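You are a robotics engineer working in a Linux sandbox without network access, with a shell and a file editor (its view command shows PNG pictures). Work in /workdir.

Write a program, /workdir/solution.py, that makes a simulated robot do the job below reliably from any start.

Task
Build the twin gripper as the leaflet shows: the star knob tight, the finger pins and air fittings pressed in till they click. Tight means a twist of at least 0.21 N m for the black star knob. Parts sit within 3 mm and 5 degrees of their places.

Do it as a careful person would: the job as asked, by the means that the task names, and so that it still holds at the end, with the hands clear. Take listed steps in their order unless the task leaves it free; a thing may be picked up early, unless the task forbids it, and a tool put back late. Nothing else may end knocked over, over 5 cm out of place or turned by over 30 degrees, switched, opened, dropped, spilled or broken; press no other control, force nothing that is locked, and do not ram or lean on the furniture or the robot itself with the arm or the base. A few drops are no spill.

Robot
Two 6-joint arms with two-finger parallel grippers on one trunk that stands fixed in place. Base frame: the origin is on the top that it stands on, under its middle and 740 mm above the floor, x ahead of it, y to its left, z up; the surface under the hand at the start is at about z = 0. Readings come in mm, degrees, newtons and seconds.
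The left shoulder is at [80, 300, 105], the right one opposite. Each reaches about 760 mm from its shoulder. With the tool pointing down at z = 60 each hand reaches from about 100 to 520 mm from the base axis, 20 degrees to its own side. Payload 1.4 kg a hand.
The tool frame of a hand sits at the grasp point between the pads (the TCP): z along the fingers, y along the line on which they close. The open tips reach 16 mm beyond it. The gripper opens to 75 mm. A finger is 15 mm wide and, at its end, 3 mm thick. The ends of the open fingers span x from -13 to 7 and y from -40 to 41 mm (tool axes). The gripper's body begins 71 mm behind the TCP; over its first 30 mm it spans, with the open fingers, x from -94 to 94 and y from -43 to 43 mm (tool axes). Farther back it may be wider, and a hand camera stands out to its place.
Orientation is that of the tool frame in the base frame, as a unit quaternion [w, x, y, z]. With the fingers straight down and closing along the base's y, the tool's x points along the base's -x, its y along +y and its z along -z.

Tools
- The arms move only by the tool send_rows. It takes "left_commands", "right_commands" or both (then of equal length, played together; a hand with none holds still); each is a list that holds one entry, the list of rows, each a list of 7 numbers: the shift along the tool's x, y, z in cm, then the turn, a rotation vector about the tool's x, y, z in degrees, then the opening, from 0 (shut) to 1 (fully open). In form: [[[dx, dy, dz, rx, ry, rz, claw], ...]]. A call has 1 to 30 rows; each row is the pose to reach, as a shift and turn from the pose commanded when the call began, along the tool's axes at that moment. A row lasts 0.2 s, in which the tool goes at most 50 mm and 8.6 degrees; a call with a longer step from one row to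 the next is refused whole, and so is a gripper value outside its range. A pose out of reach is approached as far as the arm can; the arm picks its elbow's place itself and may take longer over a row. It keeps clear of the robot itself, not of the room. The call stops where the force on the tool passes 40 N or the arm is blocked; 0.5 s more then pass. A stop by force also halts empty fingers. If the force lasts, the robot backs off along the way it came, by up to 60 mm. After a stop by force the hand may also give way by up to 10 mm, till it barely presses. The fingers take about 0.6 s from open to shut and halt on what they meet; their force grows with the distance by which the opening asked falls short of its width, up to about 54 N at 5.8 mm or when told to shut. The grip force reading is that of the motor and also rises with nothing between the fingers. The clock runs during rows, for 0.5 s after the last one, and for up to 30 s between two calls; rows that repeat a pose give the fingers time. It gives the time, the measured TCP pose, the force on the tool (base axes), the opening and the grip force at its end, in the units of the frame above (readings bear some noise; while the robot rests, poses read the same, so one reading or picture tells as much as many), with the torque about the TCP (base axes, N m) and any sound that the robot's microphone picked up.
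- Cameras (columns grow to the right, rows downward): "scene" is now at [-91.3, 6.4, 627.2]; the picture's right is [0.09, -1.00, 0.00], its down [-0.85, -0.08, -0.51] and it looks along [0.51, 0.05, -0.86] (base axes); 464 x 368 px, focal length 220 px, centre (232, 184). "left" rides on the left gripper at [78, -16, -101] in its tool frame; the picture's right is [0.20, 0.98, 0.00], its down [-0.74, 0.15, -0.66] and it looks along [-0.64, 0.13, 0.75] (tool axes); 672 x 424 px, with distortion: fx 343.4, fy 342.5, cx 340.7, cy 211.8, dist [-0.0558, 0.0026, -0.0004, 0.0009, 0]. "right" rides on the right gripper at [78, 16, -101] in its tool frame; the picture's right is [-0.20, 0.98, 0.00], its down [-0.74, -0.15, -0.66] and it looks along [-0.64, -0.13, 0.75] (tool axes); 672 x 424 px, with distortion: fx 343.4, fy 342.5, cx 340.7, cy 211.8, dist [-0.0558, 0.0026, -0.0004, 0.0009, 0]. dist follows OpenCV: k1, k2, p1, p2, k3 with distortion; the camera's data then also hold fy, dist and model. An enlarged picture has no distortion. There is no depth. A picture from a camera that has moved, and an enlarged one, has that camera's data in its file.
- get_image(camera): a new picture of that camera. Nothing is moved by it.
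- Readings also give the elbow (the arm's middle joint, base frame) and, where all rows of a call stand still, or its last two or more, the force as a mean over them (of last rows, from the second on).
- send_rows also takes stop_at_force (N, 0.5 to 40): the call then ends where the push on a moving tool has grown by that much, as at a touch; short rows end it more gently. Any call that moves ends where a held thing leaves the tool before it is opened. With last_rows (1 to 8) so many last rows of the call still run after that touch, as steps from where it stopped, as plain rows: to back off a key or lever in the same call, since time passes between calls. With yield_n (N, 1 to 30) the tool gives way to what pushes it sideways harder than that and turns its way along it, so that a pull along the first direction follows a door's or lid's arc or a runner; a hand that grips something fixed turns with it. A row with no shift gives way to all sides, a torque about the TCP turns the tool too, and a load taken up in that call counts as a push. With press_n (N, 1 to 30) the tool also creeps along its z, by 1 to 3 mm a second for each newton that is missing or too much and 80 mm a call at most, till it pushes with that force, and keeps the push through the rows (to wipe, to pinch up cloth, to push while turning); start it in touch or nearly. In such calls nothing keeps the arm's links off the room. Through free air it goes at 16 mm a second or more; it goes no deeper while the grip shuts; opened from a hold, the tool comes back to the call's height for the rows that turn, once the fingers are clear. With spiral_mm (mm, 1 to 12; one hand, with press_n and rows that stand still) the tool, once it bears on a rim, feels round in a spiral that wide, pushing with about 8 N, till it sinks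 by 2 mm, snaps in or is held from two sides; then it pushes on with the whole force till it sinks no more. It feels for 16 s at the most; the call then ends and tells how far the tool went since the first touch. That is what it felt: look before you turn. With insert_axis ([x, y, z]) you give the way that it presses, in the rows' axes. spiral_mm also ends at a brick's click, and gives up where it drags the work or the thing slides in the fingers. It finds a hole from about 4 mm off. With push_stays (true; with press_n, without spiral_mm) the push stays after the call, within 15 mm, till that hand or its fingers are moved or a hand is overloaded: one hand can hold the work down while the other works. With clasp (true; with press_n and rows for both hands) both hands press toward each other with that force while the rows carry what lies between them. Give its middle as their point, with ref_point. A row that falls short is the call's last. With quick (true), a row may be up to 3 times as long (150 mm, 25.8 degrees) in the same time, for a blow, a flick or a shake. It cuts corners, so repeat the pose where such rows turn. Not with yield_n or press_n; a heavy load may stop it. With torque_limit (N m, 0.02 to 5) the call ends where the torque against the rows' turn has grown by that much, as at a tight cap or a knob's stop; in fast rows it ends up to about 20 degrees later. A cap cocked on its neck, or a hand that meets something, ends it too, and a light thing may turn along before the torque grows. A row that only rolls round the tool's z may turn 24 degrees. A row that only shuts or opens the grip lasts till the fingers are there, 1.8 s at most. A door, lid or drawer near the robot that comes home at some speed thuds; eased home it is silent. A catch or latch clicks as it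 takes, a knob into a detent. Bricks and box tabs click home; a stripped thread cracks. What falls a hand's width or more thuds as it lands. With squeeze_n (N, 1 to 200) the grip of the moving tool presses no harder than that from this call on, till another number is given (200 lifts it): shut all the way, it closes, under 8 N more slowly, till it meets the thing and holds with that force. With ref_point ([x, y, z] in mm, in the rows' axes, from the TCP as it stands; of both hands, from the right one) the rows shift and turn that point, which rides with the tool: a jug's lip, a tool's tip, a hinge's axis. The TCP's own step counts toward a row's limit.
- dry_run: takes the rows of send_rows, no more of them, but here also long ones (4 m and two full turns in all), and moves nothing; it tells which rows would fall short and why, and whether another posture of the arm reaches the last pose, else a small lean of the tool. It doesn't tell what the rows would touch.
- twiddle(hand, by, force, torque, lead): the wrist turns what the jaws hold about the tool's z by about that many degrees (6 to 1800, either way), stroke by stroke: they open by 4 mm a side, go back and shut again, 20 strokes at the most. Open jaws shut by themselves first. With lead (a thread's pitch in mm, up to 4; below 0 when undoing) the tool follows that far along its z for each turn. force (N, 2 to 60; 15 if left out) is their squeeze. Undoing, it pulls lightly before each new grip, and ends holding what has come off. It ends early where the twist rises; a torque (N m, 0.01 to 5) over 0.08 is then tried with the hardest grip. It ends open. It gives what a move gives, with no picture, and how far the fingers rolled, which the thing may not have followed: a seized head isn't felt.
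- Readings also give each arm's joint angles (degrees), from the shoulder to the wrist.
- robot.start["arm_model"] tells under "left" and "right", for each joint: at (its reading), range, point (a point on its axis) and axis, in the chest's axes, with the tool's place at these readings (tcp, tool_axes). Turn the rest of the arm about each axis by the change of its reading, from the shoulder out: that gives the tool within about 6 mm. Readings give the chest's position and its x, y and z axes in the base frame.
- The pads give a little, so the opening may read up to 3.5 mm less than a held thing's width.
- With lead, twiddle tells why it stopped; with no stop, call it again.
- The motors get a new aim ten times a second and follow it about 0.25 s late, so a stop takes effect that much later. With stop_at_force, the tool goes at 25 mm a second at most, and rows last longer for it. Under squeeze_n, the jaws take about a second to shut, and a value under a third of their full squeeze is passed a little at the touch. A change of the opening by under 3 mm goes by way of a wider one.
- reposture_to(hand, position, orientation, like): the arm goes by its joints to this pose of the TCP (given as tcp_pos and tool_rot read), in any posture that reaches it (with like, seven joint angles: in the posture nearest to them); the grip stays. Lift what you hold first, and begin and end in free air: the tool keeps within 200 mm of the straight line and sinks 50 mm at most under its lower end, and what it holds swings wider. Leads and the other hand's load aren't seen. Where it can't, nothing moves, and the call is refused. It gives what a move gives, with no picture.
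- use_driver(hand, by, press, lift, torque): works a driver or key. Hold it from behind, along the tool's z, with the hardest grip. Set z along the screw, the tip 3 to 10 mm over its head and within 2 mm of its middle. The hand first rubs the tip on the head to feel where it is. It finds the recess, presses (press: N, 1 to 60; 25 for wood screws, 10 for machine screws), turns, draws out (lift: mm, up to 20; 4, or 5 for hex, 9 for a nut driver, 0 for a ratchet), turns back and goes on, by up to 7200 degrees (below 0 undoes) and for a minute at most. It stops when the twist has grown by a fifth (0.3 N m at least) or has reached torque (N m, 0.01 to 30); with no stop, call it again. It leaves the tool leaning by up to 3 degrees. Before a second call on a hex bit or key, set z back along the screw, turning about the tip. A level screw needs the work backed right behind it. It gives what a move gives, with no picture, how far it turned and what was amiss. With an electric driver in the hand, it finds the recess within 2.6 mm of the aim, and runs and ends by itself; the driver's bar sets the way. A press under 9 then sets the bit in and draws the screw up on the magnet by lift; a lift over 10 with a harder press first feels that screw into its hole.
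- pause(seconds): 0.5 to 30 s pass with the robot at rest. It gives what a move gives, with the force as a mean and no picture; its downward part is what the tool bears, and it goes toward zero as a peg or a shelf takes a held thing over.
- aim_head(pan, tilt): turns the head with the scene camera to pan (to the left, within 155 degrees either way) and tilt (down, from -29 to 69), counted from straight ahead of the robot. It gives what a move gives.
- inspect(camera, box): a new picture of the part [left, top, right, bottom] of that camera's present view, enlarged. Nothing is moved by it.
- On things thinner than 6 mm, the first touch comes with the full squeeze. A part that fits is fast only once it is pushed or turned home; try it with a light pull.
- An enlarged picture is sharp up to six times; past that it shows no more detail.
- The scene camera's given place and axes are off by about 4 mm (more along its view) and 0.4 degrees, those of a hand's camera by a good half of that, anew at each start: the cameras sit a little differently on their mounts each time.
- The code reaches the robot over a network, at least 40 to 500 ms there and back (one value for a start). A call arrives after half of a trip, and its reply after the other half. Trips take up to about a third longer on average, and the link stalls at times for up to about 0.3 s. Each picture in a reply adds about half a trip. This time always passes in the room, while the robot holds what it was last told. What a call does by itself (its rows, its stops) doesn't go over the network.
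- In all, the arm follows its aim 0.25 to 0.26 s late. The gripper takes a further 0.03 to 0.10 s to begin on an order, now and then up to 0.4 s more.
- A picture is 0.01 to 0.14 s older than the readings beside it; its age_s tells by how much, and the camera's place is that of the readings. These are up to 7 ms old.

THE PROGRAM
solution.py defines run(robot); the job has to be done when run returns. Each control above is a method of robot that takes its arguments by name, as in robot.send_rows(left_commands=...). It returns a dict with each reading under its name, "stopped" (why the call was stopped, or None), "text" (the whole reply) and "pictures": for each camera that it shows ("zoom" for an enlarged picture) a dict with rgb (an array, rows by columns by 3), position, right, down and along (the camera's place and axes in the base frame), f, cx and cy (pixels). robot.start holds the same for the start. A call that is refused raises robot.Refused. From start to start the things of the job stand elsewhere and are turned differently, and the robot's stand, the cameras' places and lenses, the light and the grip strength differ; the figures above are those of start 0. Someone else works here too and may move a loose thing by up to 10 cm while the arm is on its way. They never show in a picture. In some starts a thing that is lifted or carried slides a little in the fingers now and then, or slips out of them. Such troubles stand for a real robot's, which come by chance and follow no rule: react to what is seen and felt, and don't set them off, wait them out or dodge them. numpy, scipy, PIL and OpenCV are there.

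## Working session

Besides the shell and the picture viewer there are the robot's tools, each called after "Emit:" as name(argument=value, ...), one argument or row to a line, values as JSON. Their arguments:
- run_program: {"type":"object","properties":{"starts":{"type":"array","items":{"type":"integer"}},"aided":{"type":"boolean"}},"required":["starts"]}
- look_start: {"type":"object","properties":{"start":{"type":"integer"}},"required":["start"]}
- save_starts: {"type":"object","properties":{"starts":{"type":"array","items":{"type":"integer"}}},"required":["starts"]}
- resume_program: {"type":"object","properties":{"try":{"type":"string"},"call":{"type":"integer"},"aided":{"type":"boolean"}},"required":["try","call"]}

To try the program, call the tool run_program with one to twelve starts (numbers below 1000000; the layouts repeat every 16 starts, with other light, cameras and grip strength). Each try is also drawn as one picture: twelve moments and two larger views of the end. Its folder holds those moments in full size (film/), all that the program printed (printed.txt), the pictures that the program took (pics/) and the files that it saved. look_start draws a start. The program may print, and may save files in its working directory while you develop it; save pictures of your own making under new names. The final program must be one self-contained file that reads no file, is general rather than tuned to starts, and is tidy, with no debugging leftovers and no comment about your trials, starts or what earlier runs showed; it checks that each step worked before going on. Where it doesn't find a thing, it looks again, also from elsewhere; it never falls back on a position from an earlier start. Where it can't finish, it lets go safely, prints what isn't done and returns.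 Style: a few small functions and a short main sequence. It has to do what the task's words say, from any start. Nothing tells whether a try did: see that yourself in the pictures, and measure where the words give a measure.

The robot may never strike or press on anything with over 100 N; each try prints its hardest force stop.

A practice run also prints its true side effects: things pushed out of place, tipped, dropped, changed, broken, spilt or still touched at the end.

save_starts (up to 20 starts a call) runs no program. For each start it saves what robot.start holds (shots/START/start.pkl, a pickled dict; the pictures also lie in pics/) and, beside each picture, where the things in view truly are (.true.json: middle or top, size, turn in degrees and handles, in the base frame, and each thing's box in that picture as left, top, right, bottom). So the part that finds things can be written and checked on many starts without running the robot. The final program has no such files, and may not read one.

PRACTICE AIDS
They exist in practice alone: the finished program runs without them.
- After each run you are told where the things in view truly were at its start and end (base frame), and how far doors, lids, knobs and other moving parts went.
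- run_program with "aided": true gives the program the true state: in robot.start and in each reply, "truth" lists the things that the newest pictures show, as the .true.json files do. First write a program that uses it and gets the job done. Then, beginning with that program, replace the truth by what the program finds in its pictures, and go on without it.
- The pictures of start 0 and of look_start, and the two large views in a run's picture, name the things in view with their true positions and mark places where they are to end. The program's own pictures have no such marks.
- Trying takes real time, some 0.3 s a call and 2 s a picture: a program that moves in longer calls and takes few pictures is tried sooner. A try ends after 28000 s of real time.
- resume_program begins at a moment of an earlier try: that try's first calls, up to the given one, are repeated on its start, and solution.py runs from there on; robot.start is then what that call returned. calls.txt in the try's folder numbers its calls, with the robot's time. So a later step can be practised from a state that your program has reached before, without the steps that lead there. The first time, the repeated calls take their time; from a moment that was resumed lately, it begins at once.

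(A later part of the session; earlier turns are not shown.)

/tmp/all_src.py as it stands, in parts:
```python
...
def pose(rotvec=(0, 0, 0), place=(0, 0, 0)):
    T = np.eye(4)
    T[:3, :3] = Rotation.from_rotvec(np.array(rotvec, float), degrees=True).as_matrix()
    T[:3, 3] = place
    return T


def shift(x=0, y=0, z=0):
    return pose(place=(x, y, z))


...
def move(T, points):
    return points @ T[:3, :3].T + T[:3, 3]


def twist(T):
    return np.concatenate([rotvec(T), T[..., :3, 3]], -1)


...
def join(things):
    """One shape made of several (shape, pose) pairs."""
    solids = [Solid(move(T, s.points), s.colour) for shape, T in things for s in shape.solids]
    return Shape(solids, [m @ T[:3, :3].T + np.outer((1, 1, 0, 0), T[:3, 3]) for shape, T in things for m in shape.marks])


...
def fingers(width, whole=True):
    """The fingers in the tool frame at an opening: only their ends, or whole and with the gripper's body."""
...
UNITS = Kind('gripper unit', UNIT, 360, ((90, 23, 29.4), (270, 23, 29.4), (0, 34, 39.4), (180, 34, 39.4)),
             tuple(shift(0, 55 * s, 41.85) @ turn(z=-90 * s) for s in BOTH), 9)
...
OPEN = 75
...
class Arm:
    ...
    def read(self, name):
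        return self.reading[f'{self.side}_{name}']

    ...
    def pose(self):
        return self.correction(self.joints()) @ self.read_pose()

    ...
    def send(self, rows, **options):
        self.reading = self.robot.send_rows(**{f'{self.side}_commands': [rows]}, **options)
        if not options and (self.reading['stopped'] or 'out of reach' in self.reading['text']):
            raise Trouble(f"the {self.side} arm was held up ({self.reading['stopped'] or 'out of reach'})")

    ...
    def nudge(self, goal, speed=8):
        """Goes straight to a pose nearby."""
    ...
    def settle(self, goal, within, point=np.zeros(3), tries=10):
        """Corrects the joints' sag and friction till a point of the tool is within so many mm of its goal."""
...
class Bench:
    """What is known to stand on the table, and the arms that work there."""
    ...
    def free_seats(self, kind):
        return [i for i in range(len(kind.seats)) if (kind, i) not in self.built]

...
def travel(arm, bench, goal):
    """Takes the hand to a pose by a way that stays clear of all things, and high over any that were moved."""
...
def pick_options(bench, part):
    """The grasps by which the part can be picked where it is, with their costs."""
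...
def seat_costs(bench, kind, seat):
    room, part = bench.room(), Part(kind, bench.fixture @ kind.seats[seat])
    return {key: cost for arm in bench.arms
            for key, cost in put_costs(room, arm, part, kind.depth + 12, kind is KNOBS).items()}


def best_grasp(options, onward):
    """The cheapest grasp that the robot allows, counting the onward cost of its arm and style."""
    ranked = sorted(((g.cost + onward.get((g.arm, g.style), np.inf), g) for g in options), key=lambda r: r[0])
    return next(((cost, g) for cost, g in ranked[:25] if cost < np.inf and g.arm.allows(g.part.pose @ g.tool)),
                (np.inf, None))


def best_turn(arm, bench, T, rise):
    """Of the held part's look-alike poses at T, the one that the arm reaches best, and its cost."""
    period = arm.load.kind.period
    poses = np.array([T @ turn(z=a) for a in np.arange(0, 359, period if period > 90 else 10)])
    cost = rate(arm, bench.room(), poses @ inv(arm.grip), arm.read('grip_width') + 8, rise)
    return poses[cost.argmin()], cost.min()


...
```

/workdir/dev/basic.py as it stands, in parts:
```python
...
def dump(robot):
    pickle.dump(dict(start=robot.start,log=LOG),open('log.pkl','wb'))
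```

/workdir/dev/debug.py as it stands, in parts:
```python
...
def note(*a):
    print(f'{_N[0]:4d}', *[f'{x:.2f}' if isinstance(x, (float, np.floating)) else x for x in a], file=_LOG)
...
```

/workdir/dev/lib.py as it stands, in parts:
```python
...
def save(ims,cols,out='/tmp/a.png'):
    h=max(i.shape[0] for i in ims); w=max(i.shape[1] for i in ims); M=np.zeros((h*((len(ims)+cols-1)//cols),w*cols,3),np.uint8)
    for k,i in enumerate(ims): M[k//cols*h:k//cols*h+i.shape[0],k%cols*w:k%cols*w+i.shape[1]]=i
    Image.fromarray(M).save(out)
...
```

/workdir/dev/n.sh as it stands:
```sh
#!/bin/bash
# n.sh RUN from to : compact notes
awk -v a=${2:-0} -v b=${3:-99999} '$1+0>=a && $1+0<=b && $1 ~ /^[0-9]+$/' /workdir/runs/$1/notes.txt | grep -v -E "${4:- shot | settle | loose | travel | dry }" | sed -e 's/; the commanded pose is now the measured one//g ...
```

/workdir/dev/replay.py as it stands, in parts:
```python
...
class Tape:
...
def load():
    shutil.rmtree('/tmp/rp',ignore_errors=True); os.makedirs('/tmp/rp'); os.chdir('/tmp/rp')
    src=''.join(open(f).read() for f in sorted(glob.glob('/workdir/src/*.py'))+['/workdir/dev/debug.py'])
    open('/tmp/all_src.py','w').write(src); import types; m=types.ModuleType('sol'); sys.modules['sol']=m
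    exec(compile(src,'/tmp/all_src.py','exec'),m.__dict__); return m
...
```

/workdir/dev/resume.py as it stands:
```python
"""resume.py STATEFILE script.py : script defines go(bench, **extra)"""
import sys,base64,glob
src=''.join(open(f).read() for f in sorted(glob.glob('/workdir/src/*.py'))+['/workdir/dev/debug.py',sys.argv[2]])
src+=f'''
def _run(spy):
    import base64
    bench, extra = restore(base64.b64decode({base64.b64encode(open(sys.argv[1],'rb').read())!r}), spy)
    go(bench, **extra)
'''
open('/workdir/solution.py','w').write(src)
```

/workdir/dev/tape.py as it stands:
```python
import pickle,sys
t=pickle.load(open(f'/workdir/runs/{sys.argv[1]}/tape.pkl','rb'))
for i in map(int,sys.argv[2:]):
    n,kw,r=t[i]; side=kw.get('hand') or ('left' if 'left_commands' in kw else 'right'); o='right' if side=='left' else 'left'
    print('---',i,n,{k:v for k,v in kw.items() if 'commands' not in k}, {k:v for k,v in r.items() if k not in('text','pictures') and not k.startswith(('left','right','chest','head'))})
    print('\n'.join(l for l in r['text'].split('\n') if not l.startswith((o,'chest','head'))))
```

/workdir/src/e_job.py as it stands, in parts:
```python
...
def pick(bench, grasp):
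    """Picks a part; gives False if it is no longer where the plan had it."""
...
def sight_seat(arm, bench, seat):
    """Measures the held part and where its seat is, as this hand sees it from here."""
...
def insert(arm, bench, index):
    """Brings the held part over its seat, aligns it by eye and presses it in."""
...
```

View /tmp/a.png

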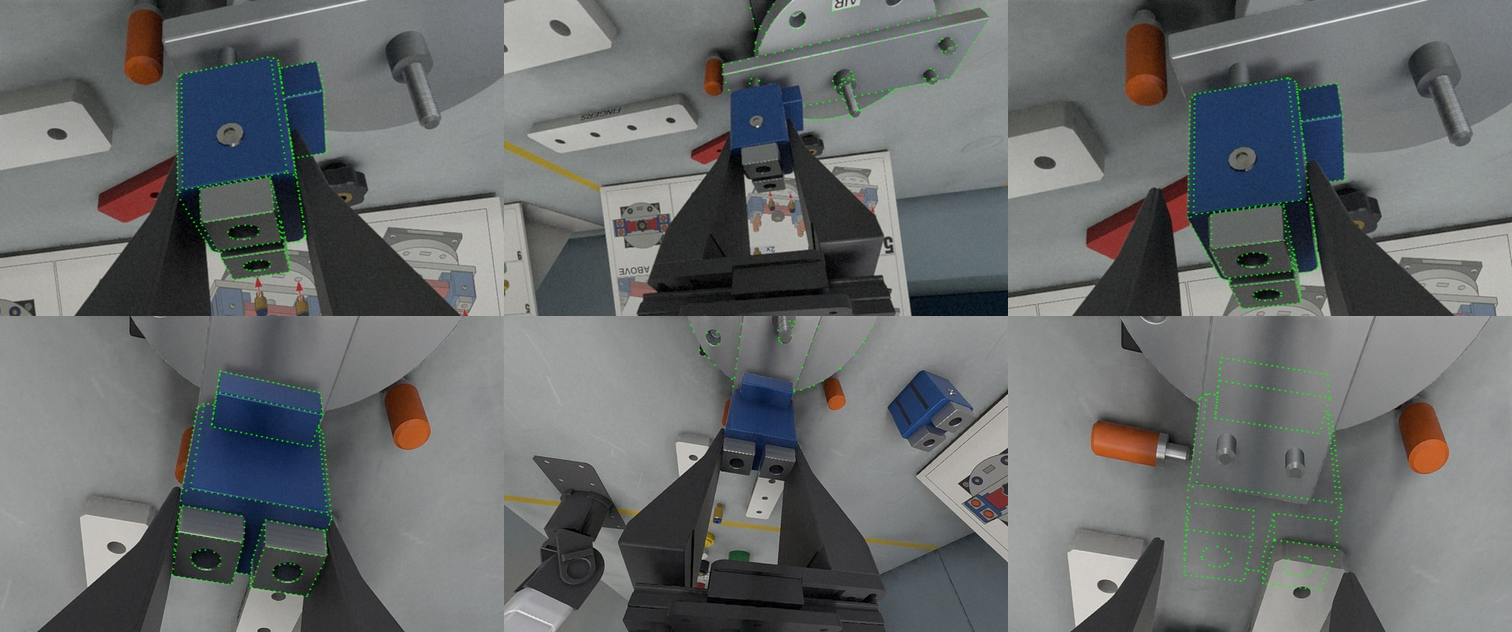

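```bash
cd /workdir
echo ==17; dev/n.sh 017_start17 19 19 zzz 600; dev/n.sh 017_start17 98 110 ' shot | settle ' 300; echo ==18; dev/n.sh 017_start18 45 60 ' shot ' 300 | grep -v loose; python3 dev/tape.py 017_start18 50 | cut -c1-300; echo ==22; dev/n.sh 017_start22 110 120 ' shot | settle ' 400; echo ==23;  dev/n.sh 017_start23 165 180 ' shot | settle ' 200; grep -A22 Traceback runs/017_start23/notes.txt | grep -E "line.*in " | tail -5
```

```text
==17
 19 loose unit 254,351,27 s0.95 t0; unit 317,219,25 s0.94 t0; knob 227,296,10 s0.78 t0; pin 311,119,19 s0.93 t0; pin 233,-40,19 s0.93 t0; pin 202,95,18 s0.92 t0; pin 337,-17,19 s0.92 t0; ting 313,20,15 s0.89 t0; ting 214,51,15 s0.85 t0
 101 > {'press_n': 10, 'spiral_mm': 3} ['the left tool went : [-0.5, 0.0, -0.1]'] F [1.6, -0.6, 7.0] w 29.60 t 234.10
 101 pressed [ 0.71 -0.45 -0.33 -0.43 0.7 0.2 ]
 104 sight gripper unit 0.83 0.94 [-0.17 -0.72 -0.07 -0.08 -0.38 0.02]
 104 placed True [-0.17 -0.72 -0.07 -0.08 -0.38 0.02]
 104 Traceback (most recent call last):
 104 END 237.70 311.54
==18
 45 dry [158.72 343.28 34.54] [ -3.92 -36.56 149.12 67.59 89.24 -83.93] left hand would fall short: row 2, 3 (row 2: the arm would meet the robot's body; short by 13.0 mm and 5.0 degrees; no clear posture reaches the last pose from here; it does with the tool turned by [-4.0, 30.0, -1.0] degrees abo
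 45 PLAN gripper unit 0 left (0, 270) 4.85 [164.13 344.15 25.41]
 45 travel right [ 248.4 -432.02 190. ] 1 2.00
 47 travel left [158.72 343.28 75. ] 1 0.00
 49 change [ 0.62 0.87 0.06 1.73 0.4 -2.38]
 49 settle [ -2.77 0.89 -17.26] [ 0.86 1.5 -1.01]
 50 > {} ["left hand out of reach, approached as far as the arm can: row 1 (row 1: the arm would meet the robot's body; short by 6.0 mm and 1.0 degrees)"] F [0.1, -0.1, 0.0] w 42.00 t 128.70
 50 Traceback (most recent call last):
 50 END 128.70 215.18
--- 50 send_rows {} {'stopped': None, 'time_s': 128.7}
time_s: 128.7
left_tcp_pos: [160.4, 347.1, 74.2]
left_tool_rot: [0.003, 0.65, 0.76, -0.02]
left_wrist_force: [0.1, -0.1, 0.0]
left_torque: [0.0, 0.0, -0.02]
left_grip_width: 42.0
left_finger_force: 0.1
left_joint angles: [-4.8, -37.1, 0.0, 140.8, 77.7, 88.2, -85.9]
left_elbow: [-79.0, 287.9, 315.9]
left hand out of reach, approached as far as the arm can: row 1 (row 1: the arm would meet the robot's body; short by 6.0 mm and 1.0 degrees)
left joints allow a turn about the tool's z of: [0.0, -70.0]
==22
 110 loose bar 312,212,4 s0.97 t1; knob 419,234,11 s0.75 t0; pin 216,-11,18 s0.92 t0; pin 281,-38,18 s0.91 t0; pin 402,85,18 s0.90 t0; pin 250,-264,19 s0.89 t0; ting 160,50,15 s0.80 t0; ting 117,-139,15 s0.63 t0
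 110 change [-0.53 0.1 -0.09 0.36 0.39 1.1 ]
 113 sight clamp bar 0.19 0.00 [ 0.26 -0.36 0.24 -2.55 -5.18 -2.87]
 115 dry [310.59 211.94 16.09] [ 16.74 6.96 121.55 43.13 94.57 26.42] every row is in reach
 115 PLAN clamp bar 0 left (10, 0) 0.86 [312.47 212.37 4.09]
 115 travel left [310.59 211.94 75. ] 1 -0.31
 117 loose knob 419,234,11 s0.75 t0; pin 216,-11,18 s0.92 t0; pin 281,-38,18 s0.91 t0; pin 402,85,18 s0.90 t0; pin 250,-264,19 s0.89 t0; ting 160,50,15 s0.80 t0; ting 117,-139,15 s0.63 t0
 117 change [ 0. -0. 0. 0. 0. 0.]
 117 Traceback (most recent call last):
 117 END 238.70 314.58
==23
 165 roll -240 30 Mz -0.02 w 37.80
 166 sight star knob 0.67 0.75 [-0.61 1.24 -9.94 0.72 -1.22 -0.06]
 170 > {'torque_limit': 0.25} [] F [-0.8, -0.3, 1.1] w 28.60 t 359.10
 171 > {'torque_limit': 0.25} [] F [-1.0, 1.0, 0.7] w 28.60 t 362.60
 171 roll 240 34 Mz 0.02 w 28.60
 174 Traceback (most recent call last):
 174 END 368.60 413.03
  File "solution.py", line 1126, in insert
  File "solution.py", line 1100, in tighten
  File "solution.py", line 1085, in regrip
  File "solution.py", line 1074, in roll
  File "solution.py", line 553, in send
```

```bash
cd /workdir; echo ==24; dev/n.sh 017_start24 100 120 ' shot | settle | loose ' 200; echo ==26; dev/n.sh 017_start26 88 120 ' shot | loose ' 200; echo ==27;  dev/n.sh 017_start27 362 380 ' shot | settle | loose ' 200; grep -A22 Traceback runs/017_start27/notes.txt | grep -E "line.*in " | tail -3; echo ==28;  dev/n.sh 017_start28 135 160 ' shot | settle | loose ' 200; echo; for s in 16 17 18 19 20 22 23 24 25 26 27 28; do echo -n "$s: "; grep ' pressed' runs/017_start$s/notes.txt | sed 's/.*pressed//; s/[][]//g' | awk '{printf "(%.1f %.1f %.1f) ", $4,$5,$6}'; echo; done
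```

```text
==24
 100 seat 0.70 [ 0.14 0.6 -0.16 -1.11 2.27 0.48]
 104 load 0.70 [-0.01 -0.02 0.02 0.03 0.02 -0. ]
 105 seat 0.70 [ 0.01 0.7 0.31 -1.6 1.76 1.82]
 116 > {'press_n': 10, 'spiral_mm': 3} ['the right tool went : [0.1, -0.2, 0.5]'] F [-0.4, -0.6, 7.3] w 29.50 t 287.70
 116 pressed [ 1.58 4.46 1. -3.03 0.77 9.47]
 119 sight gripper unit 0.29 0.70 [ 0.81 0.15 0.06 4.73 -2.15 -0.01]
 119 placed False [ 0. 0. 0. 0. 0. -0.]
 119 Traceback (most recent call last):
 119 END 290.50 342.86
==26
 88 gripped 39.60 53.50 [ 0.25 -179.89 -0.34 0.3 -0.27 45.99]
 89 travel left [277.91 173.27 108.84] 3 0.00
 92 load 0.84 [-0.38 -0.21 -0.26 -1.25 -0. 0.09]
 93 seat 0.78 [-0.15 0.4 -0.1 -0.12 1.29 1.15]
 93 settle [ 2.99 1.19 -3.99] [ 0.35 0.28 -0.45]
 94 settle [ 2.31 1.83 -1.33] [0.11 0.2 0.52]
 95 settle [ 0.12 -0.22 -0.26] [0.1 0.06 0.36]
 96 load 0.85 [-0.02 0.01 -0.04 0.03 -0.02 -0.03]
 97 seat 0.76 [-0.44 0.44 -0.04 -0.91 1.58 1.3 ]
 97 settle [ 0.46 0.55 -3.65] [0.13 0.37 0.38]
 98 settle [-0.2 0.33 -1.41] [ 0.13 0.05 -0.11]
 99 settle [-0.68 -0.04 -0.19] [ 0.06 -0.03 -0.12]
 100 settle [-0.31 0.12 -0.09] [ 0.13 -0.11 -0.03]
 101 > {'press_n': 10, 'spiral_mm': 3} ['the left tool went : [-0.4, -0.4, -0.1]'] F [-1.3, -0.1, 6.9] w 39.60 t 221.10
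 101 pressed [ 0.28 -0.05 -0.38 1.59 -0.04 -0.33]
 104 sight gripper unit 0.84 0.93 [ 0.47 0.22 0.03 -0.35 -0.51 0.18]
 104 placed True [ 0.47 0.22 0.03 -0.35 -0.51 0.18]
 104 PLAN clamp bar 0 left (0, 0) 0.97 [357.15 305.54 4.83]
 105 travel left [357.17 305.67 75. ] 2 -1.66
 106 > {} ['stopped in row 9 (left hand): the held thing left the tool'] F [0.0, 0.6, 0.4] w 36.80 t 228.60
 106 Traceback (most recent call last):
 106 END 228.60 312.77
==27
 362 seat 0.71 [ 0.5 -0.01 -0.15 1.36 -1. 1.35]
 370 > {'press_n': 25, 'spiral_mm': 3} ['the left tool went : [-1.3, 0.6, -6.1]', 'heard: snap', 'stopped in row 2 (left hand): it sank and bears again, or is held from two sides'] F [-1.8, 0.6, 3.0] 
 370 pressed [-2.63 -1.66 -0.1 0.18 -0.43 0.42]
 373 sight finger pin 0.91 0.83 [-2.66 -1.76 -0.56 0.15 -0.29 0.81]
 373 placed True [-2.66 -1.75 0. 0.15 -0.29 0.81]
 374 dry [311.9 268.44 26.18] [ -1.41 7.01 120.04 62.76 61.17 -109.7 ] every row is in reach
 374 PLAN air fitting 0 left (30, 0) 9.99 [310.33 262.95 14.21]
 375 travel left [311.9 268.44 75. ] 0 -99
 375 Traceback (most recent call last):
 375 END 677.80 713.09
  File "solution.py", line 1150, in install
  File "solution.py", line 1004, in pick
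  File "solution.py", line 739, in travel
==28
 138 load 0.84 [-0.08 -0.03 0. 0.02 0.03 -0.08]
 139 seat 0.73 [-0.07 -0.4 0.35 0.29 -0.46 1.52]
 150 > {'press_n': 8, 'spiral_mm': 3} ['the right tool went : [-0.9, 0.3, -5.9]'] F [0.3, 0.8, 8.1] w 23.20 t 286.20
 150 pressed [ -3.49 -10.2 1.44 3.96 -1.36 18.56]
 153 sight clamp bar 0.22 -0.22 [-0.88 10.09 1.2 -0.91 6.66 4.68]
 153 placed False [-0. -0. 0. 0. 0. -0.]
 153 Traceback (most recent call last):
 153 END 288.60 354.55

16: (4.3 -2.1 10.1) (-0.1 0.8 0.1) (2.6 0.4 -3.3) (-0.9 1.1 9.5) 
17: (-1.1 0.2 -0.0) (-0.4 0.7 0.2) 
18: 
19: (-2.9 0.1 9.7) (-0.4 -0.7 0.3) (0.7 -0.2 -4.5) (-1.3 -0.5 5.6) 
20: (1.6 -1.4 8.6) (0.2 -1.1 0.7) (0.9 1.5 -1.2) (-1.3 1.2 6.0) 
22: (-0.6 1.7 -0.2) (1.9 -0.3 0.4) 
23: (-3.5 2.6 -0.0) (3.0 0.1 8.6) (-1.0 -0.1 -0.5) (1.0 -0.5 6.6) 
24: (-1.2 2.4 0.5) (-3.0 0.8 9.5) 
25: (-1.1 2.2 1.6) (1.2 -1.2 0.2) (1.9 2.9 -2.4) (2.0 -0.7 6.2) 
26: (-2.2 0.7 0.9) (1.6 -0.0 -0.3) 
27: (1.1 -0.5 1.4) (1.1 1.9 9.3) (-1.2 -2.4 -2.1) (0.5 0.9 5.9) (-0.8 -1.1 -0.1) (0.9 -0.4 -0.5) (-0.6 -0.7 0.4) (0.2 -0.4 0.4) 
28: (-1.6 0.4 -0.1) (1.1 1.5 -0.4) (4.0 -1.4 18.6) 
```

```bash
cd /workdir; ls runs/017_start16/state* runs/017_start19/state* runs/017_start24/state* | tr '\n' ' '; cat > dev/x_tap.py <<'E'
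def go(bench):
    kind = UNITS
    index = max(bench.free_seats(kind), key=lambda i: kind.seats[i][0, 3])
    onward = seat_costs(bench, kind, index)
    plans = [best_grasp(pick_options(bench, p), onward) for p in bench.loose if p.kind is kind]
    cost, grasp = max((p for p in plans if p[1]), key=lambda p: p[0])
    pick(bench, grasp); arm = grasp.arm
    seat, cost = best_turn(arm, bench, bench.fixture @ kind.seats[index], kind.depth + 12)
    travel(arm, bench, shift(z=kind.depth + 12) @ seat @ inv(arm.grip))
    seen = sight_seat(arm, bench, seat)
    arm.settle(seen @ shift(z=kind.depth + 3) @ inv(arm.grip), 1, arm.grip[:3, 3])
    seen = sight_seat(arm, bench, seat); seen = sight_seat(arm, bench, seat)
    note('EYE', move(inv(seen), (arm.pose() @ arm.mount)[:3, 3]), 'tool', twist(inv(seen) @ arm.pose()))
    grip = arm.grip.copy()
    for k, (dx, dy) in enumerate([(0, 0)] + [(r * np.cos(a), r * np.sin(a)) for r in (1.3, 2.6) for a in np.arange(8) * np.pi / 4 + r]):
        arm.grip = grip
        arm.settle(seen @ shift(dx, dy, kind.depth + 2.5) @ inv(grip), .6, grip[:3, 3], 6)
        p0 = twist(inv(seen) @ arm.pose() @ grip)
        s2 = sight_seat(arm, bench, seat); pv = twist(inv(s2) @ arm.pose() @ arm.grip)
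        ps = []
        for j in range(3):
            arm.nudge(shift(z=-2.5) @ arm.pose()); ps.append(twist(inv(seen) @ arm.pose() @ grip)[3:])
        note('TAP', k, 'read', p0[3:], 'vis', pv[3:], 'then', *ps, 'Fz', arm.read('wrist_force')[2])
        arm.nudge(shift(z=8) @ arm.pose())
E
python3 dev/resume.py runs/017_start16/state_0044.pkl dev/x_tap.py
```

```text
runs/017_start16/state_0044.pkl runs/017_start16/state_0071.pkl runs/017_start16/state_0074.pkl runs/017_start16/state_0100.pkl runs/017_start16/state_0103.pkl runs/017_start16/state_0140.pkl runs/017_start16/state_0143.pkl runs/017_start16/state_0177.pkl runs/017_start19/state_0044.pkl runs/017_start19/state_0067.pkl runs/017_start19/state_0070.pkl runs/017_start19/state_0101.pkl runs/017_start19/state_0104.pkl runs/017_start19/state_0129.pkl runs/017_start19/state_0132.pkl runs/017_start19/state_0159.pkl runs/017_start24/state_0044.pkl runs/017_start24/state_0049.pkl runs/017_start24/state_0083.pkl runs/017_start24/state_0086.pkl runs/017_start24/state_0116.pkl runs/017_start24/state_0119.pkl 
```

Emit:
resume_program(
  try="017_start16",
  call=44,
)

```text
start 16: the program ran to its end; ended at 274 s after 195 calls; force stops 0; side effects: tg unit1 is still touched; picture: runs/018_start16/film.png
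truly, at the start (base frame, mm): blue gripper unit middle [265.0, 334.0, 25.0], turned 36.0 degrees; blue gripper unit middle [186.0, 198.0, 25.0], turned 143.0 degrees; red clamp bar middle [389.0, -52.0, 6.0], turned -66.0 degrees; orange finger pin middle [244.0, 148.0, 19.0], turned -99.0 degrees; orange finger pin middle [185.0, 84.0, 19.0], turned 2.0 degrees; orange finger pin middle [155.0, -224.0, 19.0], turned -74.0 degrees; black star knob middle [409.0, 53.0, 10.0], turned -87.0 degrees; brass air fitting middle [169.0, 23.0, 15.0], turned -32.0 degrees; brass air fitting middle [206.0, 138.0, 15.0], turned 24.0 degrees; green lens middle [320.0, -425.0, 19.0], turned -90.0 degrees; yellow lamp unit middle [235.0, -340.0, 19.0], turned -90.0 degrees; red lamp unit middle [325.0, -510.0, 19.0], turned -90.0 degrees; leaflet middle [550.0, -56.0, 133.0], turned -93.0 degrees; black terminal base middle [230.0, -510.0, 15.0], turned -90.0 degrees; leaflet middle [549.0, -630.0, 133.0], turned -90.0 degrees; scrap tray middle [235.0, 630.0, 14.0], turned -90.0 degrees
truly, at the end (base frame, mm): blue gripper unit middle [265.0, 334.0, 25.0], turned 36.0 degrees; blue gripper unit middle [279.0, 19.0, 76.0], turned 90.0 degrees; red clamp bar middle [389.0, -52.0, 6.0], turned -66.0 degrees; orange finger pin middle [244.0, 148.0, 19.0], turned -99.0 degrees; orange finger pin middle [185.0, 84.0, 19.0], turned 2.0 degrees; orange finger pin middle [275.0, -15.0, 19.0], turned -94.0 degrees; orange finger pin middle [155.0, -224.0, 19.0], turned -74.0 degrees; black star knob middle [409.0, 53.0, 10.0], turned -87.0 degrees; brass air fitting middle [169.0, 23.0, 15.0], turned -32.0 degrees; brass air fitting middle [206.0, 138.0, 15.0], turned 24.0 degrees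; scrap tray middle [235.0, 630.0, 14.0], turned -90.0 degrees; leaflet middle [550.0, -56.0, 133.0], turned -93.0 degrees; yellow lamp unit middle [235.0, -340.0, 19.0], turned -90.0 degrees; leaflet middle [449.0, 790.0, 133.0], turned -90.0 degrees
```

```bash
cd /workdir; dev/n.sh 018_start16 0 999 ' shot | settle | loose | travel | dry | load ' 220
```

```text
 4 change [-0.18 1.14 0.94 1.12 -0.34 -0.29]
 7 sight gripper unit 0.77 0.95 [-0.13 -0.09 0.15 0.27 -0.46 0.6 ]
 12 gripped 29.60 54.40 [-116.26 -116.21 20.25 8.5 -0.54 33.84]
 16 seat 0.86 [ 0.24 0.13 -0.32 -0.87 -1.72 0.49]
 22 seat 0.86 [ 0.38 0.1 -0.33 -1.01 -1.68 0.53]
 24 seat 0.86 [ 0.38 0.16 -0.37 -1.02 -1.59 0.59]
 24 EYE [ 15.8 110.69 114.93] tool [116.93 115.94 -20.5 -1.07 3.35 45.66]
 32 seat 0.87 [ 0.4 0.17 -0.3 -0.74 -1.4 0.55]
 35 TAP 0 read [-0.82 0.06 10.24] vis [-1.09 -0.25 10.16] then [ 0.21 -0.32 10.06] [ 0.21 -0.32 9.96] [ 0.39 0.03 10. ] Fz 3.60
 41 seat 0.84 [ 0.32 0.19 -0.01 -0.22 -0.22 0.55]
 44 TAP 1 read [ 0.78 1.04 12.06] vis [-0.03 -0.35 12.11] then [ 0.78 0.9 10.16] [1. 1.19 9.95] [0.79 0.9 9.86] Fz 3.80
 52 seat 0.84 [ 0.37 0.06 -0.16 -0.37 -1.1 0.54]
 55 TAP 2 read [-0.79 1.28 11.86] vis [-1.37 0.79 11.92] then [ 0.56 0.54 11.5 ] [-0.04 1.15 9.37] [0.52 1.93 8.87] Fz -0.30
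 61 seat 0.85 [ 0.34 0.14 -0.33 -0.9 -1.83 0.67]
 64 TAP 3 read [-1.23 0.79 11.59] vis [-1.33 1. 11.47] then [-0. -0.34 11.83] [ 0.55 -1.57 12.27] [ 0.35 -1.73 10.08] Fz 1.90
 73 seat 0.86 [ 0.36 0.16 -0.26 -0.89 -1.59 0.27]
 76 TAP 4 read [-1.22 -0.76 11.59] vis [-1.31 -0.78 11.89] then [ 0.17 -2.73 10.83] [ 0.49 -2.1 10.12] [ 0.56 -2.02 10.25] Fz 2.30
 83 seat 0.85 [ 0.3 0.2 -0.1 -0.17 -0.74 0.48]
 86 TAP 5 read [-0.13 -1.72 11.8 ] vis [-0.96 -2.61 11.86] then [-0.63 -1.23 10.09] [-0.68 -1.42 10.02] [-0.39 -1.02 9.92] Fz 3.50
 91 seat 0.86 [ 0.3 0.18 -0.05 0.16 -0.35 0.54]
 94 TAP 6 read [ 1. -1.36 11.08] vis [-0.12 -2.66 11.09] then [ 1.47 -1.57 10.89] [ 1.48 -1.95 10. ] [ 1.86 -1.5 10.02] Fz 2.40
 98 seat 0.85 [ 0.36 0.15 -0.09 -0. -0.39 0.54]
 101 TAP 7 read [ 1.65 -0.33 12.07] vis [ 0.71 -1.75 11.91] then [ 2.91 -1.02 11.88] [ 2.53 -0.85 10.09] [ 2.53 -0.87 10.09] Fz 3.30
 110 seat 0.83 [ 0.39 0.17 -0.13 0.02 -0.05 0.63]
 113 TAP 8 read [ 0.67 1.18 10.81] vis [-0.35 -0.34 10.77] then [ 2.14 0.65 10.59] [ 2.04 0.32 10.29] [ 1.94 0.15 10.18] Fz 2.40
 118 seat 0.87 [ 0.28 0.17 -0.18 -0.57 -1.28 0.74]
 121 TAP 9 read [-2.21 1.52 11.51] vis [-2.63 1.21 11.35] then [-2.05 2. 10.3 ] [-2.3 1.58 10.33] [-1.8 2.41 10.12] Fz 3.70
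 130 seat 0.76 [ 0.23 -0.09 -0.19 0.01 -1.04 -0.19]
 133 TAP 10 read [-3.11 -0.34 10.92] vis [-4. -0.9 11.71] then [-2.64 -1.53 10.25] [-2.38 -1.32 10.05] [-2.47 -1.45 10.06] Fz 2.10
 141 seat 0.88 [ 0.39 0.17 -0.15 -0.62 -1.02 0.28]
 144 TAP 11 read [-1.22 -2.43 11.29] vis [-1.54 -3.01 11.55] then [-0.54 -2.91 10.41] [-0.24 -2.5 10. ] [-0.74 -3.18 10.03] Fz 3.60
 153 seat 0.83 [ 0.31 0.12 -0.05 -0.17 -0.66 0.37]
 156 TAP 12 read [ 0.86 -2.11 10.28] vis [ 0.08 -3. 10.5 ] then [ 0.92 -2.03 10.18] [ 0.92 -2.1 10.09] [ 0.83 -2.06 10.02] Fz 3.50
 163 seat 0.83 [ 0.33 0.16 -0.06 -0.5 -0.61 0.5 ]
 166 TAP 13 read [ 2.26 -1.78 11.74] vis [ 1.82 -2.8 11.81] then [ 1.39 -2.35 10.25] [ 2.27 -1.69 10.35] [ 2.37 -1.59 10.15] Fz 5.00
 171 seat 0.85 [ 0.42 0.2 -0.15 -0.05 -0.08 0.56]
 174 TAP 14 read [ 2.69 0.58 11.32] vis [ 1.76 -0.93 11.33] then [ 3.33 0.19 11.43] [ 3.72 0.06 10.13] [ 2.9 -1.12 10.57] Fz 0.50
 179 seat 0.86 [ 0.39 0.15 -0.16 0.11 0.09 0.69]
 182 TAP 15 read [ 1. 2.04 11.22] vis [-0. 0.41 11.14] then [1.68 1.63 9.73] [0.88 2.91 8.38] [1.87 3.26 5.57] Fz -2.30
 191 seat 0.86 [ 0.38 0.21 -0.29 -0.66 -1.15 0.68]
 194 TAP 16 read [-0.25 2.33 12.06] vis [-0.53 1.95 12.02] then [ 1.15 3.02 11.47] [0.09 2.37 8.76] [0.48 2.53 6.47] Fz -0.60
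 195 END 274.40 167.71
```

```bash
cd /workdir
cat > dev/x_wig.py <<'E'
def glide(arm, steps):
    R = arm.pose()[:3, :3]
    arm.send([[*map(float, s @ R / 10), 0, 0, 0, arm.opening / OPEN] for s in steps])
def pattern(R, A, period, bias, turns):
    k = np.arange(1, 31); r = R * np.minimum(np.minimum(k / 24, 1), (30 - k) / 3); a = k / 27 * 2 * np.pi * turns
    z = -bias * np.minimum(k / 4, 1) + A * np.where((k // (period // 2)) % 2, 1, -1) * (k < 29)
    return np.c_[r * np.cos(a), r * np.sin(a), z]
def go(bench):
    kind = UNITS
    index = max(bench.free_seats(kind), key=lambda i: kind.seats[i][0, 3])
    onward = seat_costs(bench, kind, index)
    plans = [best_grasp(pick_options(bench, p), onward) for p in bench.loose if p.kind is kind]
    cost, grasp = max((p for p in plans if p[1]), key=lambda p: p[0])
    pick(bench, grasp); arm = grasp.arm
    seat, cost = best_turn(arm, bench, bench.fixture @ kind.seats[index], kind.depth + 12)
    travel(arm, bench, shift(z=kind.depth + 12) @ seat @ inv(arm.grip))
    seen = sight_seat(arm, bench, seat)
    arm.settle(seen @ shift(z=kind.depth + 3) @ inv(arm.grip), 1, arm.grip[:3, 3])
    seen = sight_seat(arm, bench, seat) @ shift(0.5, 2.3)
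    grip = arm.grip.copy()
    S = dict(flat3=(3, 0, 2, 4, 3), flat5=(5, 0, 2, 4, 3), p2=(4, 3, 2, 4, 3), p4=(4, 3, 4, 4, 2.5), p2big=(4, 5, 2, 4, 3), flatlight=(4.5, 0, 2, 2.5, 3))
    for k, a in enumerate(np.arange(6) * np.pi / 3):
        for name, p in S.items():
            arm.settle(seen @ shift(2.6 * np.cos(a), 2.6 * np.sin(a), kind.depth + 2) @ inv(grip), .8, grip[:3, 3], 5)
            p0 = twist(inv(seen) @ arm.pose() @ grip)[3:]
            glide(arm, pattern(*p) - (0, 0, p0[2] - 10))
            p1 = twist(inv(seen) @ arm.pose() @ grip)[3:]
            note('TRY', k, name, p0, p1, 'Fz', arm.read('wrist_force')[2], 'IN' * int(p1[2] < 8.7))
            glide(arm, [np.array([0, 0, p[3] + 3.0])])
        note('grip', twist(inv(grip) @ (sight_seat(arm, bench, seat), arm.grip)[1]))
E
python3 dev/resume.py runs/017_start16/state_0044.pkl dev/x_wig.py
python3 - <<'E'
import pickle,numpy as np
from PIL import Image
ims=[]
for r,i in (('017_start16',62),('017_start19',61),('017_start26',96),('017_start24',104)):
    t=pickle.load(open(f'/workdir/runs/{r}/tape.pkl','rb')); p=t[i][2]['pictures']['zoom']['rgb']
    ims.append((255*(p/255)**.7).astype(np.uint8))
h=min(i.shape[0] for i in ims); w=min(i.shape[1] for i in ims)
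Image.fromarray(np.vstack([np.hstack([i[:h,:w] for i in ims[:2]]),np.hstack([i[:h,:w] for i in ims[2:]])])).save('/tmp/a.png')
E
```

```text
(no output)
```

Emit:
resume_program(
  try="017_start16",
  call=44,
)

```text
start 16: the program ran to its end; ended at 524 s after 237 calls; force stops 0; side effects: tg unit1 is still touched; picture: runs/019_start16/film.png
truly, at the start (base frame, mm): blue gripper unit middle [265.0, 334.0, 25.0], turned 36.0 degrees; blue gripper unit middle [186.0, 198.0, 25.0], turned 143.0 degrees; red clamp bar middle [389.0, -52.0, 6.0], turned -66.0 degrees; orange finger pin middle [244.0, 148.0, 19.0], turned -99.0 degrees; orange finger pin middle [185.0, 84.0, 19.0], turned 2.0 degrees; orange finger pin middle [155.0, -224.0, 19.0], turned -74.0 degrees; black star knob middle [409.0, 53.0, 10.0], turned -87.0 degrees; brass air fitting middle [169.0, 23.0, 15.0], turned -32.0 degrees; brass air fitting middle [206.0, 138.0, 15.0], turned 24.0 degrees; green lens middle [320.0, -425.0, 19.0], turned -90.0 degrees; yellow lamp unit middle [235.0, -340.0, 19.0], turned -90.0 degrees; red lamp unit middle [325.0, -510.0, 19.0], turned -90.0 degrees; leaflet middle [550.0, -56.0, 133.0], turned -93.0 degrees; black terminal base middle [230.0, -510.0, 15.0], turned -90.0 degrees; leaflet middle [549.0, -630.0, 133.0], turned -90.0 degrees; scrap tray middle [235.0, 630.0, 14.0], turned -90.0 degrees
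truly, at the end (base frame, mm): blue gripper unit middle [265.0, 334.0, 25.0], turned 36.0 degrees; blue gripper unit middle [284.0, 22.0, 76.0], turned 89.0 degrees; red clamp bar middle [389.0, -52.0, 6.0], turned -66.0 degrees; orange finger pin middle [244.0, 148.0, 19.0], turned -99.0 degrees; orange finger pin middle [185.0, 84.0, 19.0], turned 2.0 degrees; orange finger pin middle [275.0, -15.0, 19.0], turned -94.0 degrees; orange finger pin middle [155.0, -224.0, 19.0], turned -74.0 degrees; black star knob middle [409.0, 53.0, 10.0], turned -87.0 degrees; brass air fitting middle [169.0, 23.0, 15.0], turned -32.0 degrees; brass air fitting middle [206.0, 138.0, 15.0], turned 24.0 degrees; scrap tray middle [235.0, 630.0, 14.0], turned -90.0 degrees; leaflet middle [550.0, -56.0, 133.0], turned -93.0 degrees; yellow lamp unit middle [235.0, -340.0, 19.0], turned -90.0 degrees; leaflet middle [449.0, 790.0, 133.0], turned -90.0 degrees
```

```bash
cd /workdir; grep -E "TRY|grip \[" runs/019_start16/notes.txt | sed 's/  */ /g' | sort -k4,4 -s | cut -c1-120
```

```text
 82 grip [-0.36 -0.14 -0.38 0.1 -0.39 -3.06]
 170 grip [-0.08 -0.19 -0.48 0.11 -0.23 -3.04]
 126 grip [-0.2 -0.23 -0.47 0.08 -0.32 -3.11]
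 207 grip [-0.17 -0.68 -0.06 0.29 -0.07 -2.42]
 51 grip [ 0.09 -0.13 0.07 0.04 -0.12 -0.1 ]
 237 grip [ 0.24 -0.86 0.1 0.37 -0.14 -2.7 ]
 25 TRY 0 flat3 [ 2.46 -0.65 10.6 ] [ 2.66 -2.03 10.37] Fz -0.90 
 57 TRY 1 flat3 [ 1.89 2.44 12.22] [0.96 1.48 4.63] Fz -1.60 IN
 88 TRY 2 flat3 [-0.39 1.59 11.48] [-0.06 1.2 4.92] Fz -1.60 IN
 132 TRY 3 flat3 [-3.25 0.92 13.31] [-1.98 2.04 12.89] Fz 5.10 
 176 TRY 4 flat3 [-1.76 -1.45 12.36] [-1.64 -2.18 12.02] Fz 13.50 
 213 TRY 5 flat3 [ 0.36 -1.56 12.03] [ 0.54 -1.84 11.76] Fz 8.00 
 32 TRY 0 flat5 [ 3.15 -0.15 10.49] [ 2.81 -0.72 10.32] Fz 1.00 
 60 TRY 1 flat5 [ 1.46 2.53 10.8 ] [2.51 2.56 9.87] Fz 0.10 
 95 TRY 2 flat5 [-1.18 2.38 12.68] [-0.63 0.88 5.7 ] Fz -1.30 IN
 139 TRY 3 flat5 [-0.77 -0.11 8.88] [-0.38 -0.17 4.17] Fz 2.90 IN
 180 TRY 4 flat5 [-1.47 -2.1 12.08] [-0.67 -1.22 11.89] Fz 13.70 
 217 TRY 5 flat5 [ 0.72 -1.9 11.7 ] [ 0.78 -1.87 11.83] Fz 8.60 
 48 TRY 0 flatlight [ 2.61 0.04 12.08] [ 6.22 -1.68 10.61] Fz -0.30 
 79 TRY 1 flatlight [ 0.73 2.06 11.14] [ 1.31 2.29 11.92] Fz -1.70 
 123 TRY 2 flatlight [-0.46 2.14 12.5 ] [0.12 1.21 7.3 ] Fz -2.20 IN
 167 TRY 3 flatlight [-1.81 -0.24 12.56] [-1.39 -0.39 12.2 ] Fz 11.00 
 204 TRY 4 flatlight [-1.24 -3.41 12.51] [-0.27 -1.84 12.31] Fz 6.20 
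 234 TRY 5 flatlight [ 1.87 -2.22 11.8 ] [ 2.31 -2.12 11.61] Fz 9.50 
 36 TRY 0 p2 [ 2.42 0.28 12.1 ] [ 4.27 0.23 10.16] Fz 1.10 
 67 TRY 1 p2 [ 1.06 2.61 10.2 ] [ 2.88 1. 10.48] Fz 0.60 
 102 TRY 2 p2 [-1.58 2.72 12.77] [0.33 2.02 4.44] Fz -0.30 IN
 146 TRY 3 p2 [-5.02 -1.35 13.68] [-6.11 -1.2 13.27] Fz 3.60 
 183 TRY 4 p2 [-1.14 -2.05 11.89] [0.21 0.28 2.87] Fz 10.90 IN
 224 TRY 5 p2 [ 0.87 -1.92 11.9 ] [ 1.47 -1.82 11.77] Fz 11.10 
 44 TRY 0 p2big [ 3.35 0.2 10.8 ] [0.77 1.31 2.76] Fz 0.10 IN
 77 TRY 1 p2big [ 0.93 2.24 11. ] [1.01 1.73 6.57] Fz -1.50 IN
 116 TRY 2 p2big [-1.93 3.04 12.77] [0.7 0.99 4.17] Fz 2.60 IN
 160 TRY 3 p2big [-2.37 0.15 12.69] [-2.01 0.1 12.48] Fz 9.10 
 197 TRY 4 p2big [-0.94 -2.78 12.4 ] [-0.28 -1.66 12.53] Fz 4.00 
 232 TRY 5 p2big [ 1.78 -2.12 11.8 ] [ 1.94 -2.17 11.64] Fz 11.60 
 39 TRY 0 p4 [ 3.23 -0.22 11.31] [ 5.29 -0.76 10.22] Fz -1.10 
 74 TRY 1 p4 [1.06 3.2 9.59] [0.38 0.97 4.94] Fz -2.10 IN
 109 TRY 2 p4 [-0.67 1.72 11.35] [-0.53 1.72 8.54] Fz -2.00 IN
 153 TRY 3 p4 [-3.7 -0.11 12.9 ] [-3.45 -1.11 12.82] Fz 5.90 
 190 TRY 4 p4 [-0.81 -0.81 10.12] [-0.35 -9.21 13.53] Fz -2.00 
 226 TRY 5 p4 [ 1.37 -2.04 12.07] [ 1.01 -2.6 11.96] Fz 9.20 
```

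View /tmp/a.png

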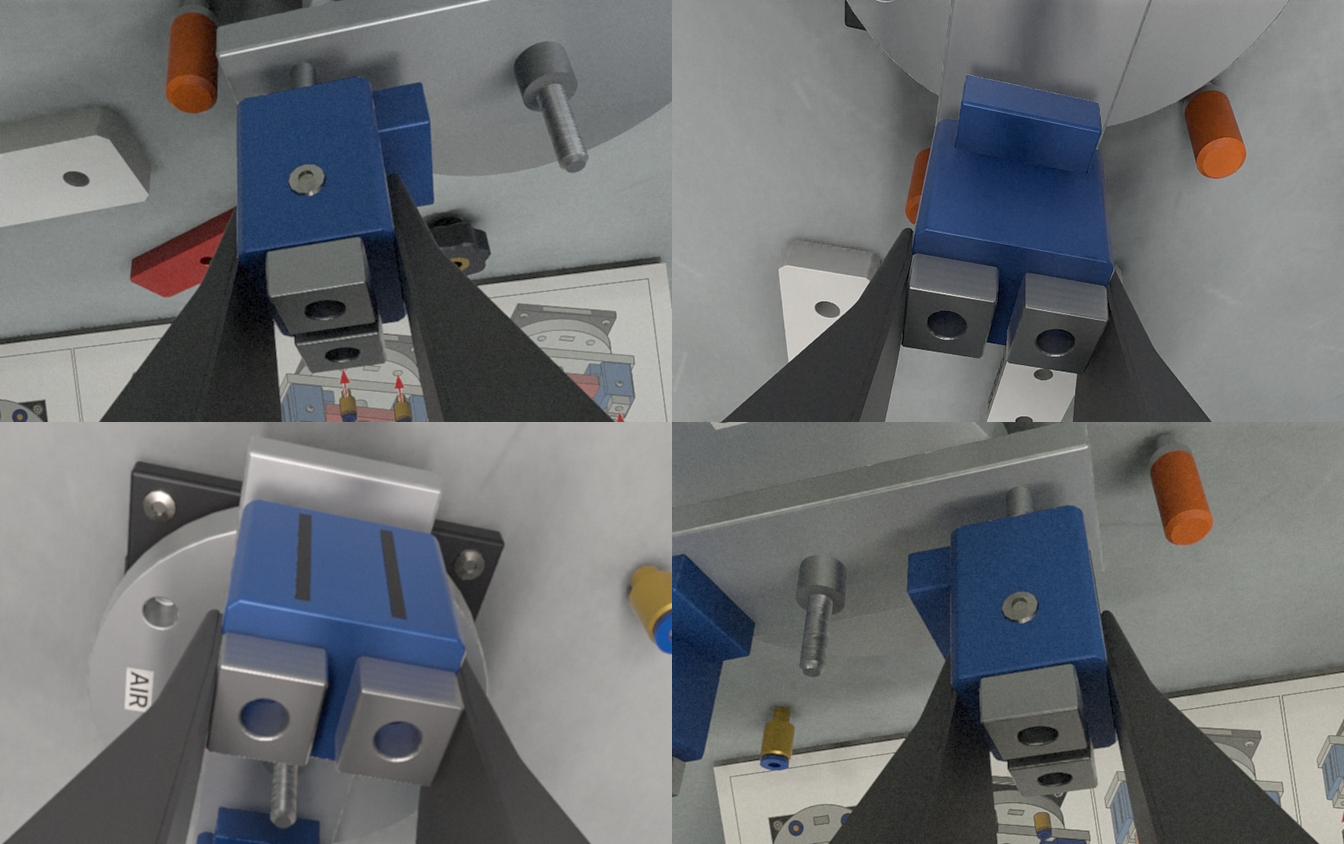

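```bash
cd /workdir
cat > dev/collect.py <<'E'
import sys,glob,pickle,os,types,shutil
sys.path.insert(0,'/workdir/dev'); import replay
import numpy as np
ver=sys.argv[1]
for run in sys.argv[2:]:
    d=f'/tmp/col_{run}'; os.makedirs(d,exist_ok=True); os.chdir(d)
    src=''.join(open(f).read() for f in sorted(glob.glob(f'/workdir/bak/{ver}/*.py'))+['/workdir/dev/debug.py'])
    m=types.ModuleType('sol'); sys.modules['sol']=m; exec(compile(src,'x','exec'),m.__dict__)
    out=[]; names={id(v):k for k,v in m.__dict__.items() if isinstance(v,m.Shape)}; cur={}
    B=m.Bench.__init__
    def init(s,r): B(s,r); cur['b']=s
    m.Bench.__init__=init; m.keep=lambda *a,**k:None
    def shot(tag,v,items,blockers=()):
        if tag=='hover': return
        b=cur['b']; arm=min(b.arms,key=lambda a:np.linalg.norm(a.pose()[:3,3]-v.tool[:3,3])); shape,T=items[0]
        out.append(dict(run=run,call=m._N[0],tag=tag,name=names.get(id(shape),'ASM'),T=T,rgb=v.rgb,f=v.f,cx=v.centre[0]+.5,cy=v.centre[1]+.5,camera=v.camera,tool=v.tool,side=arm.side,
            width=arm.read('grip_width'),load=(names[id(arm.load.kind.shape)],arm.grip) if arm.load else None,fixture=b.fixture,
            built=[(names[id(p.kind.shape)],p.pose) for p in b.built.values()],loose=[(names[id(p.kind.shape)],p.pose) for p in b.loose]))
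    m.shot=shot
    try: m.run(replay.Tape(run))
    except replay.Done: pass
    pickle.dump(out,open(f'/workdir/states/col_{run}.pkl','wb')); print(run,len(out),flush=True)
E
export OMP_NUM_THREADS=1 OPENBLAS_NUM_THREADS=1
(python3 dev/collect.py v1 014_start5; python3 dev/collect.py v2 017_start16 017_start17 017_start19 017_start20 017_start22) > /tmp/c1.log 2>&1 &
python3 dev/collect.py v2 017_start27 017_start23 017_start24 017_start25 017_start26 017_start28 > /tmp/c2.log 2>&1; wait; cat /tmp/c1.log /tmp/c2.log | grep -v EXC
```

```text
014_start5 70
tape ends/diverges at 181 send_rows None
017_start16 33
017_start17 22
tape ends/diverges at 172 send_rows None
017_start19 34
tape ends/diverges at 201 send_rows None
017_start20 38
017_start22 23
017_start27 68
tape ends/diverges at 174 send_rows None
017_start23 34
017_start24 22
tape ends/diverges at 178 send_rows None
017_start25 33
017_start26 22
017_start28 28
```

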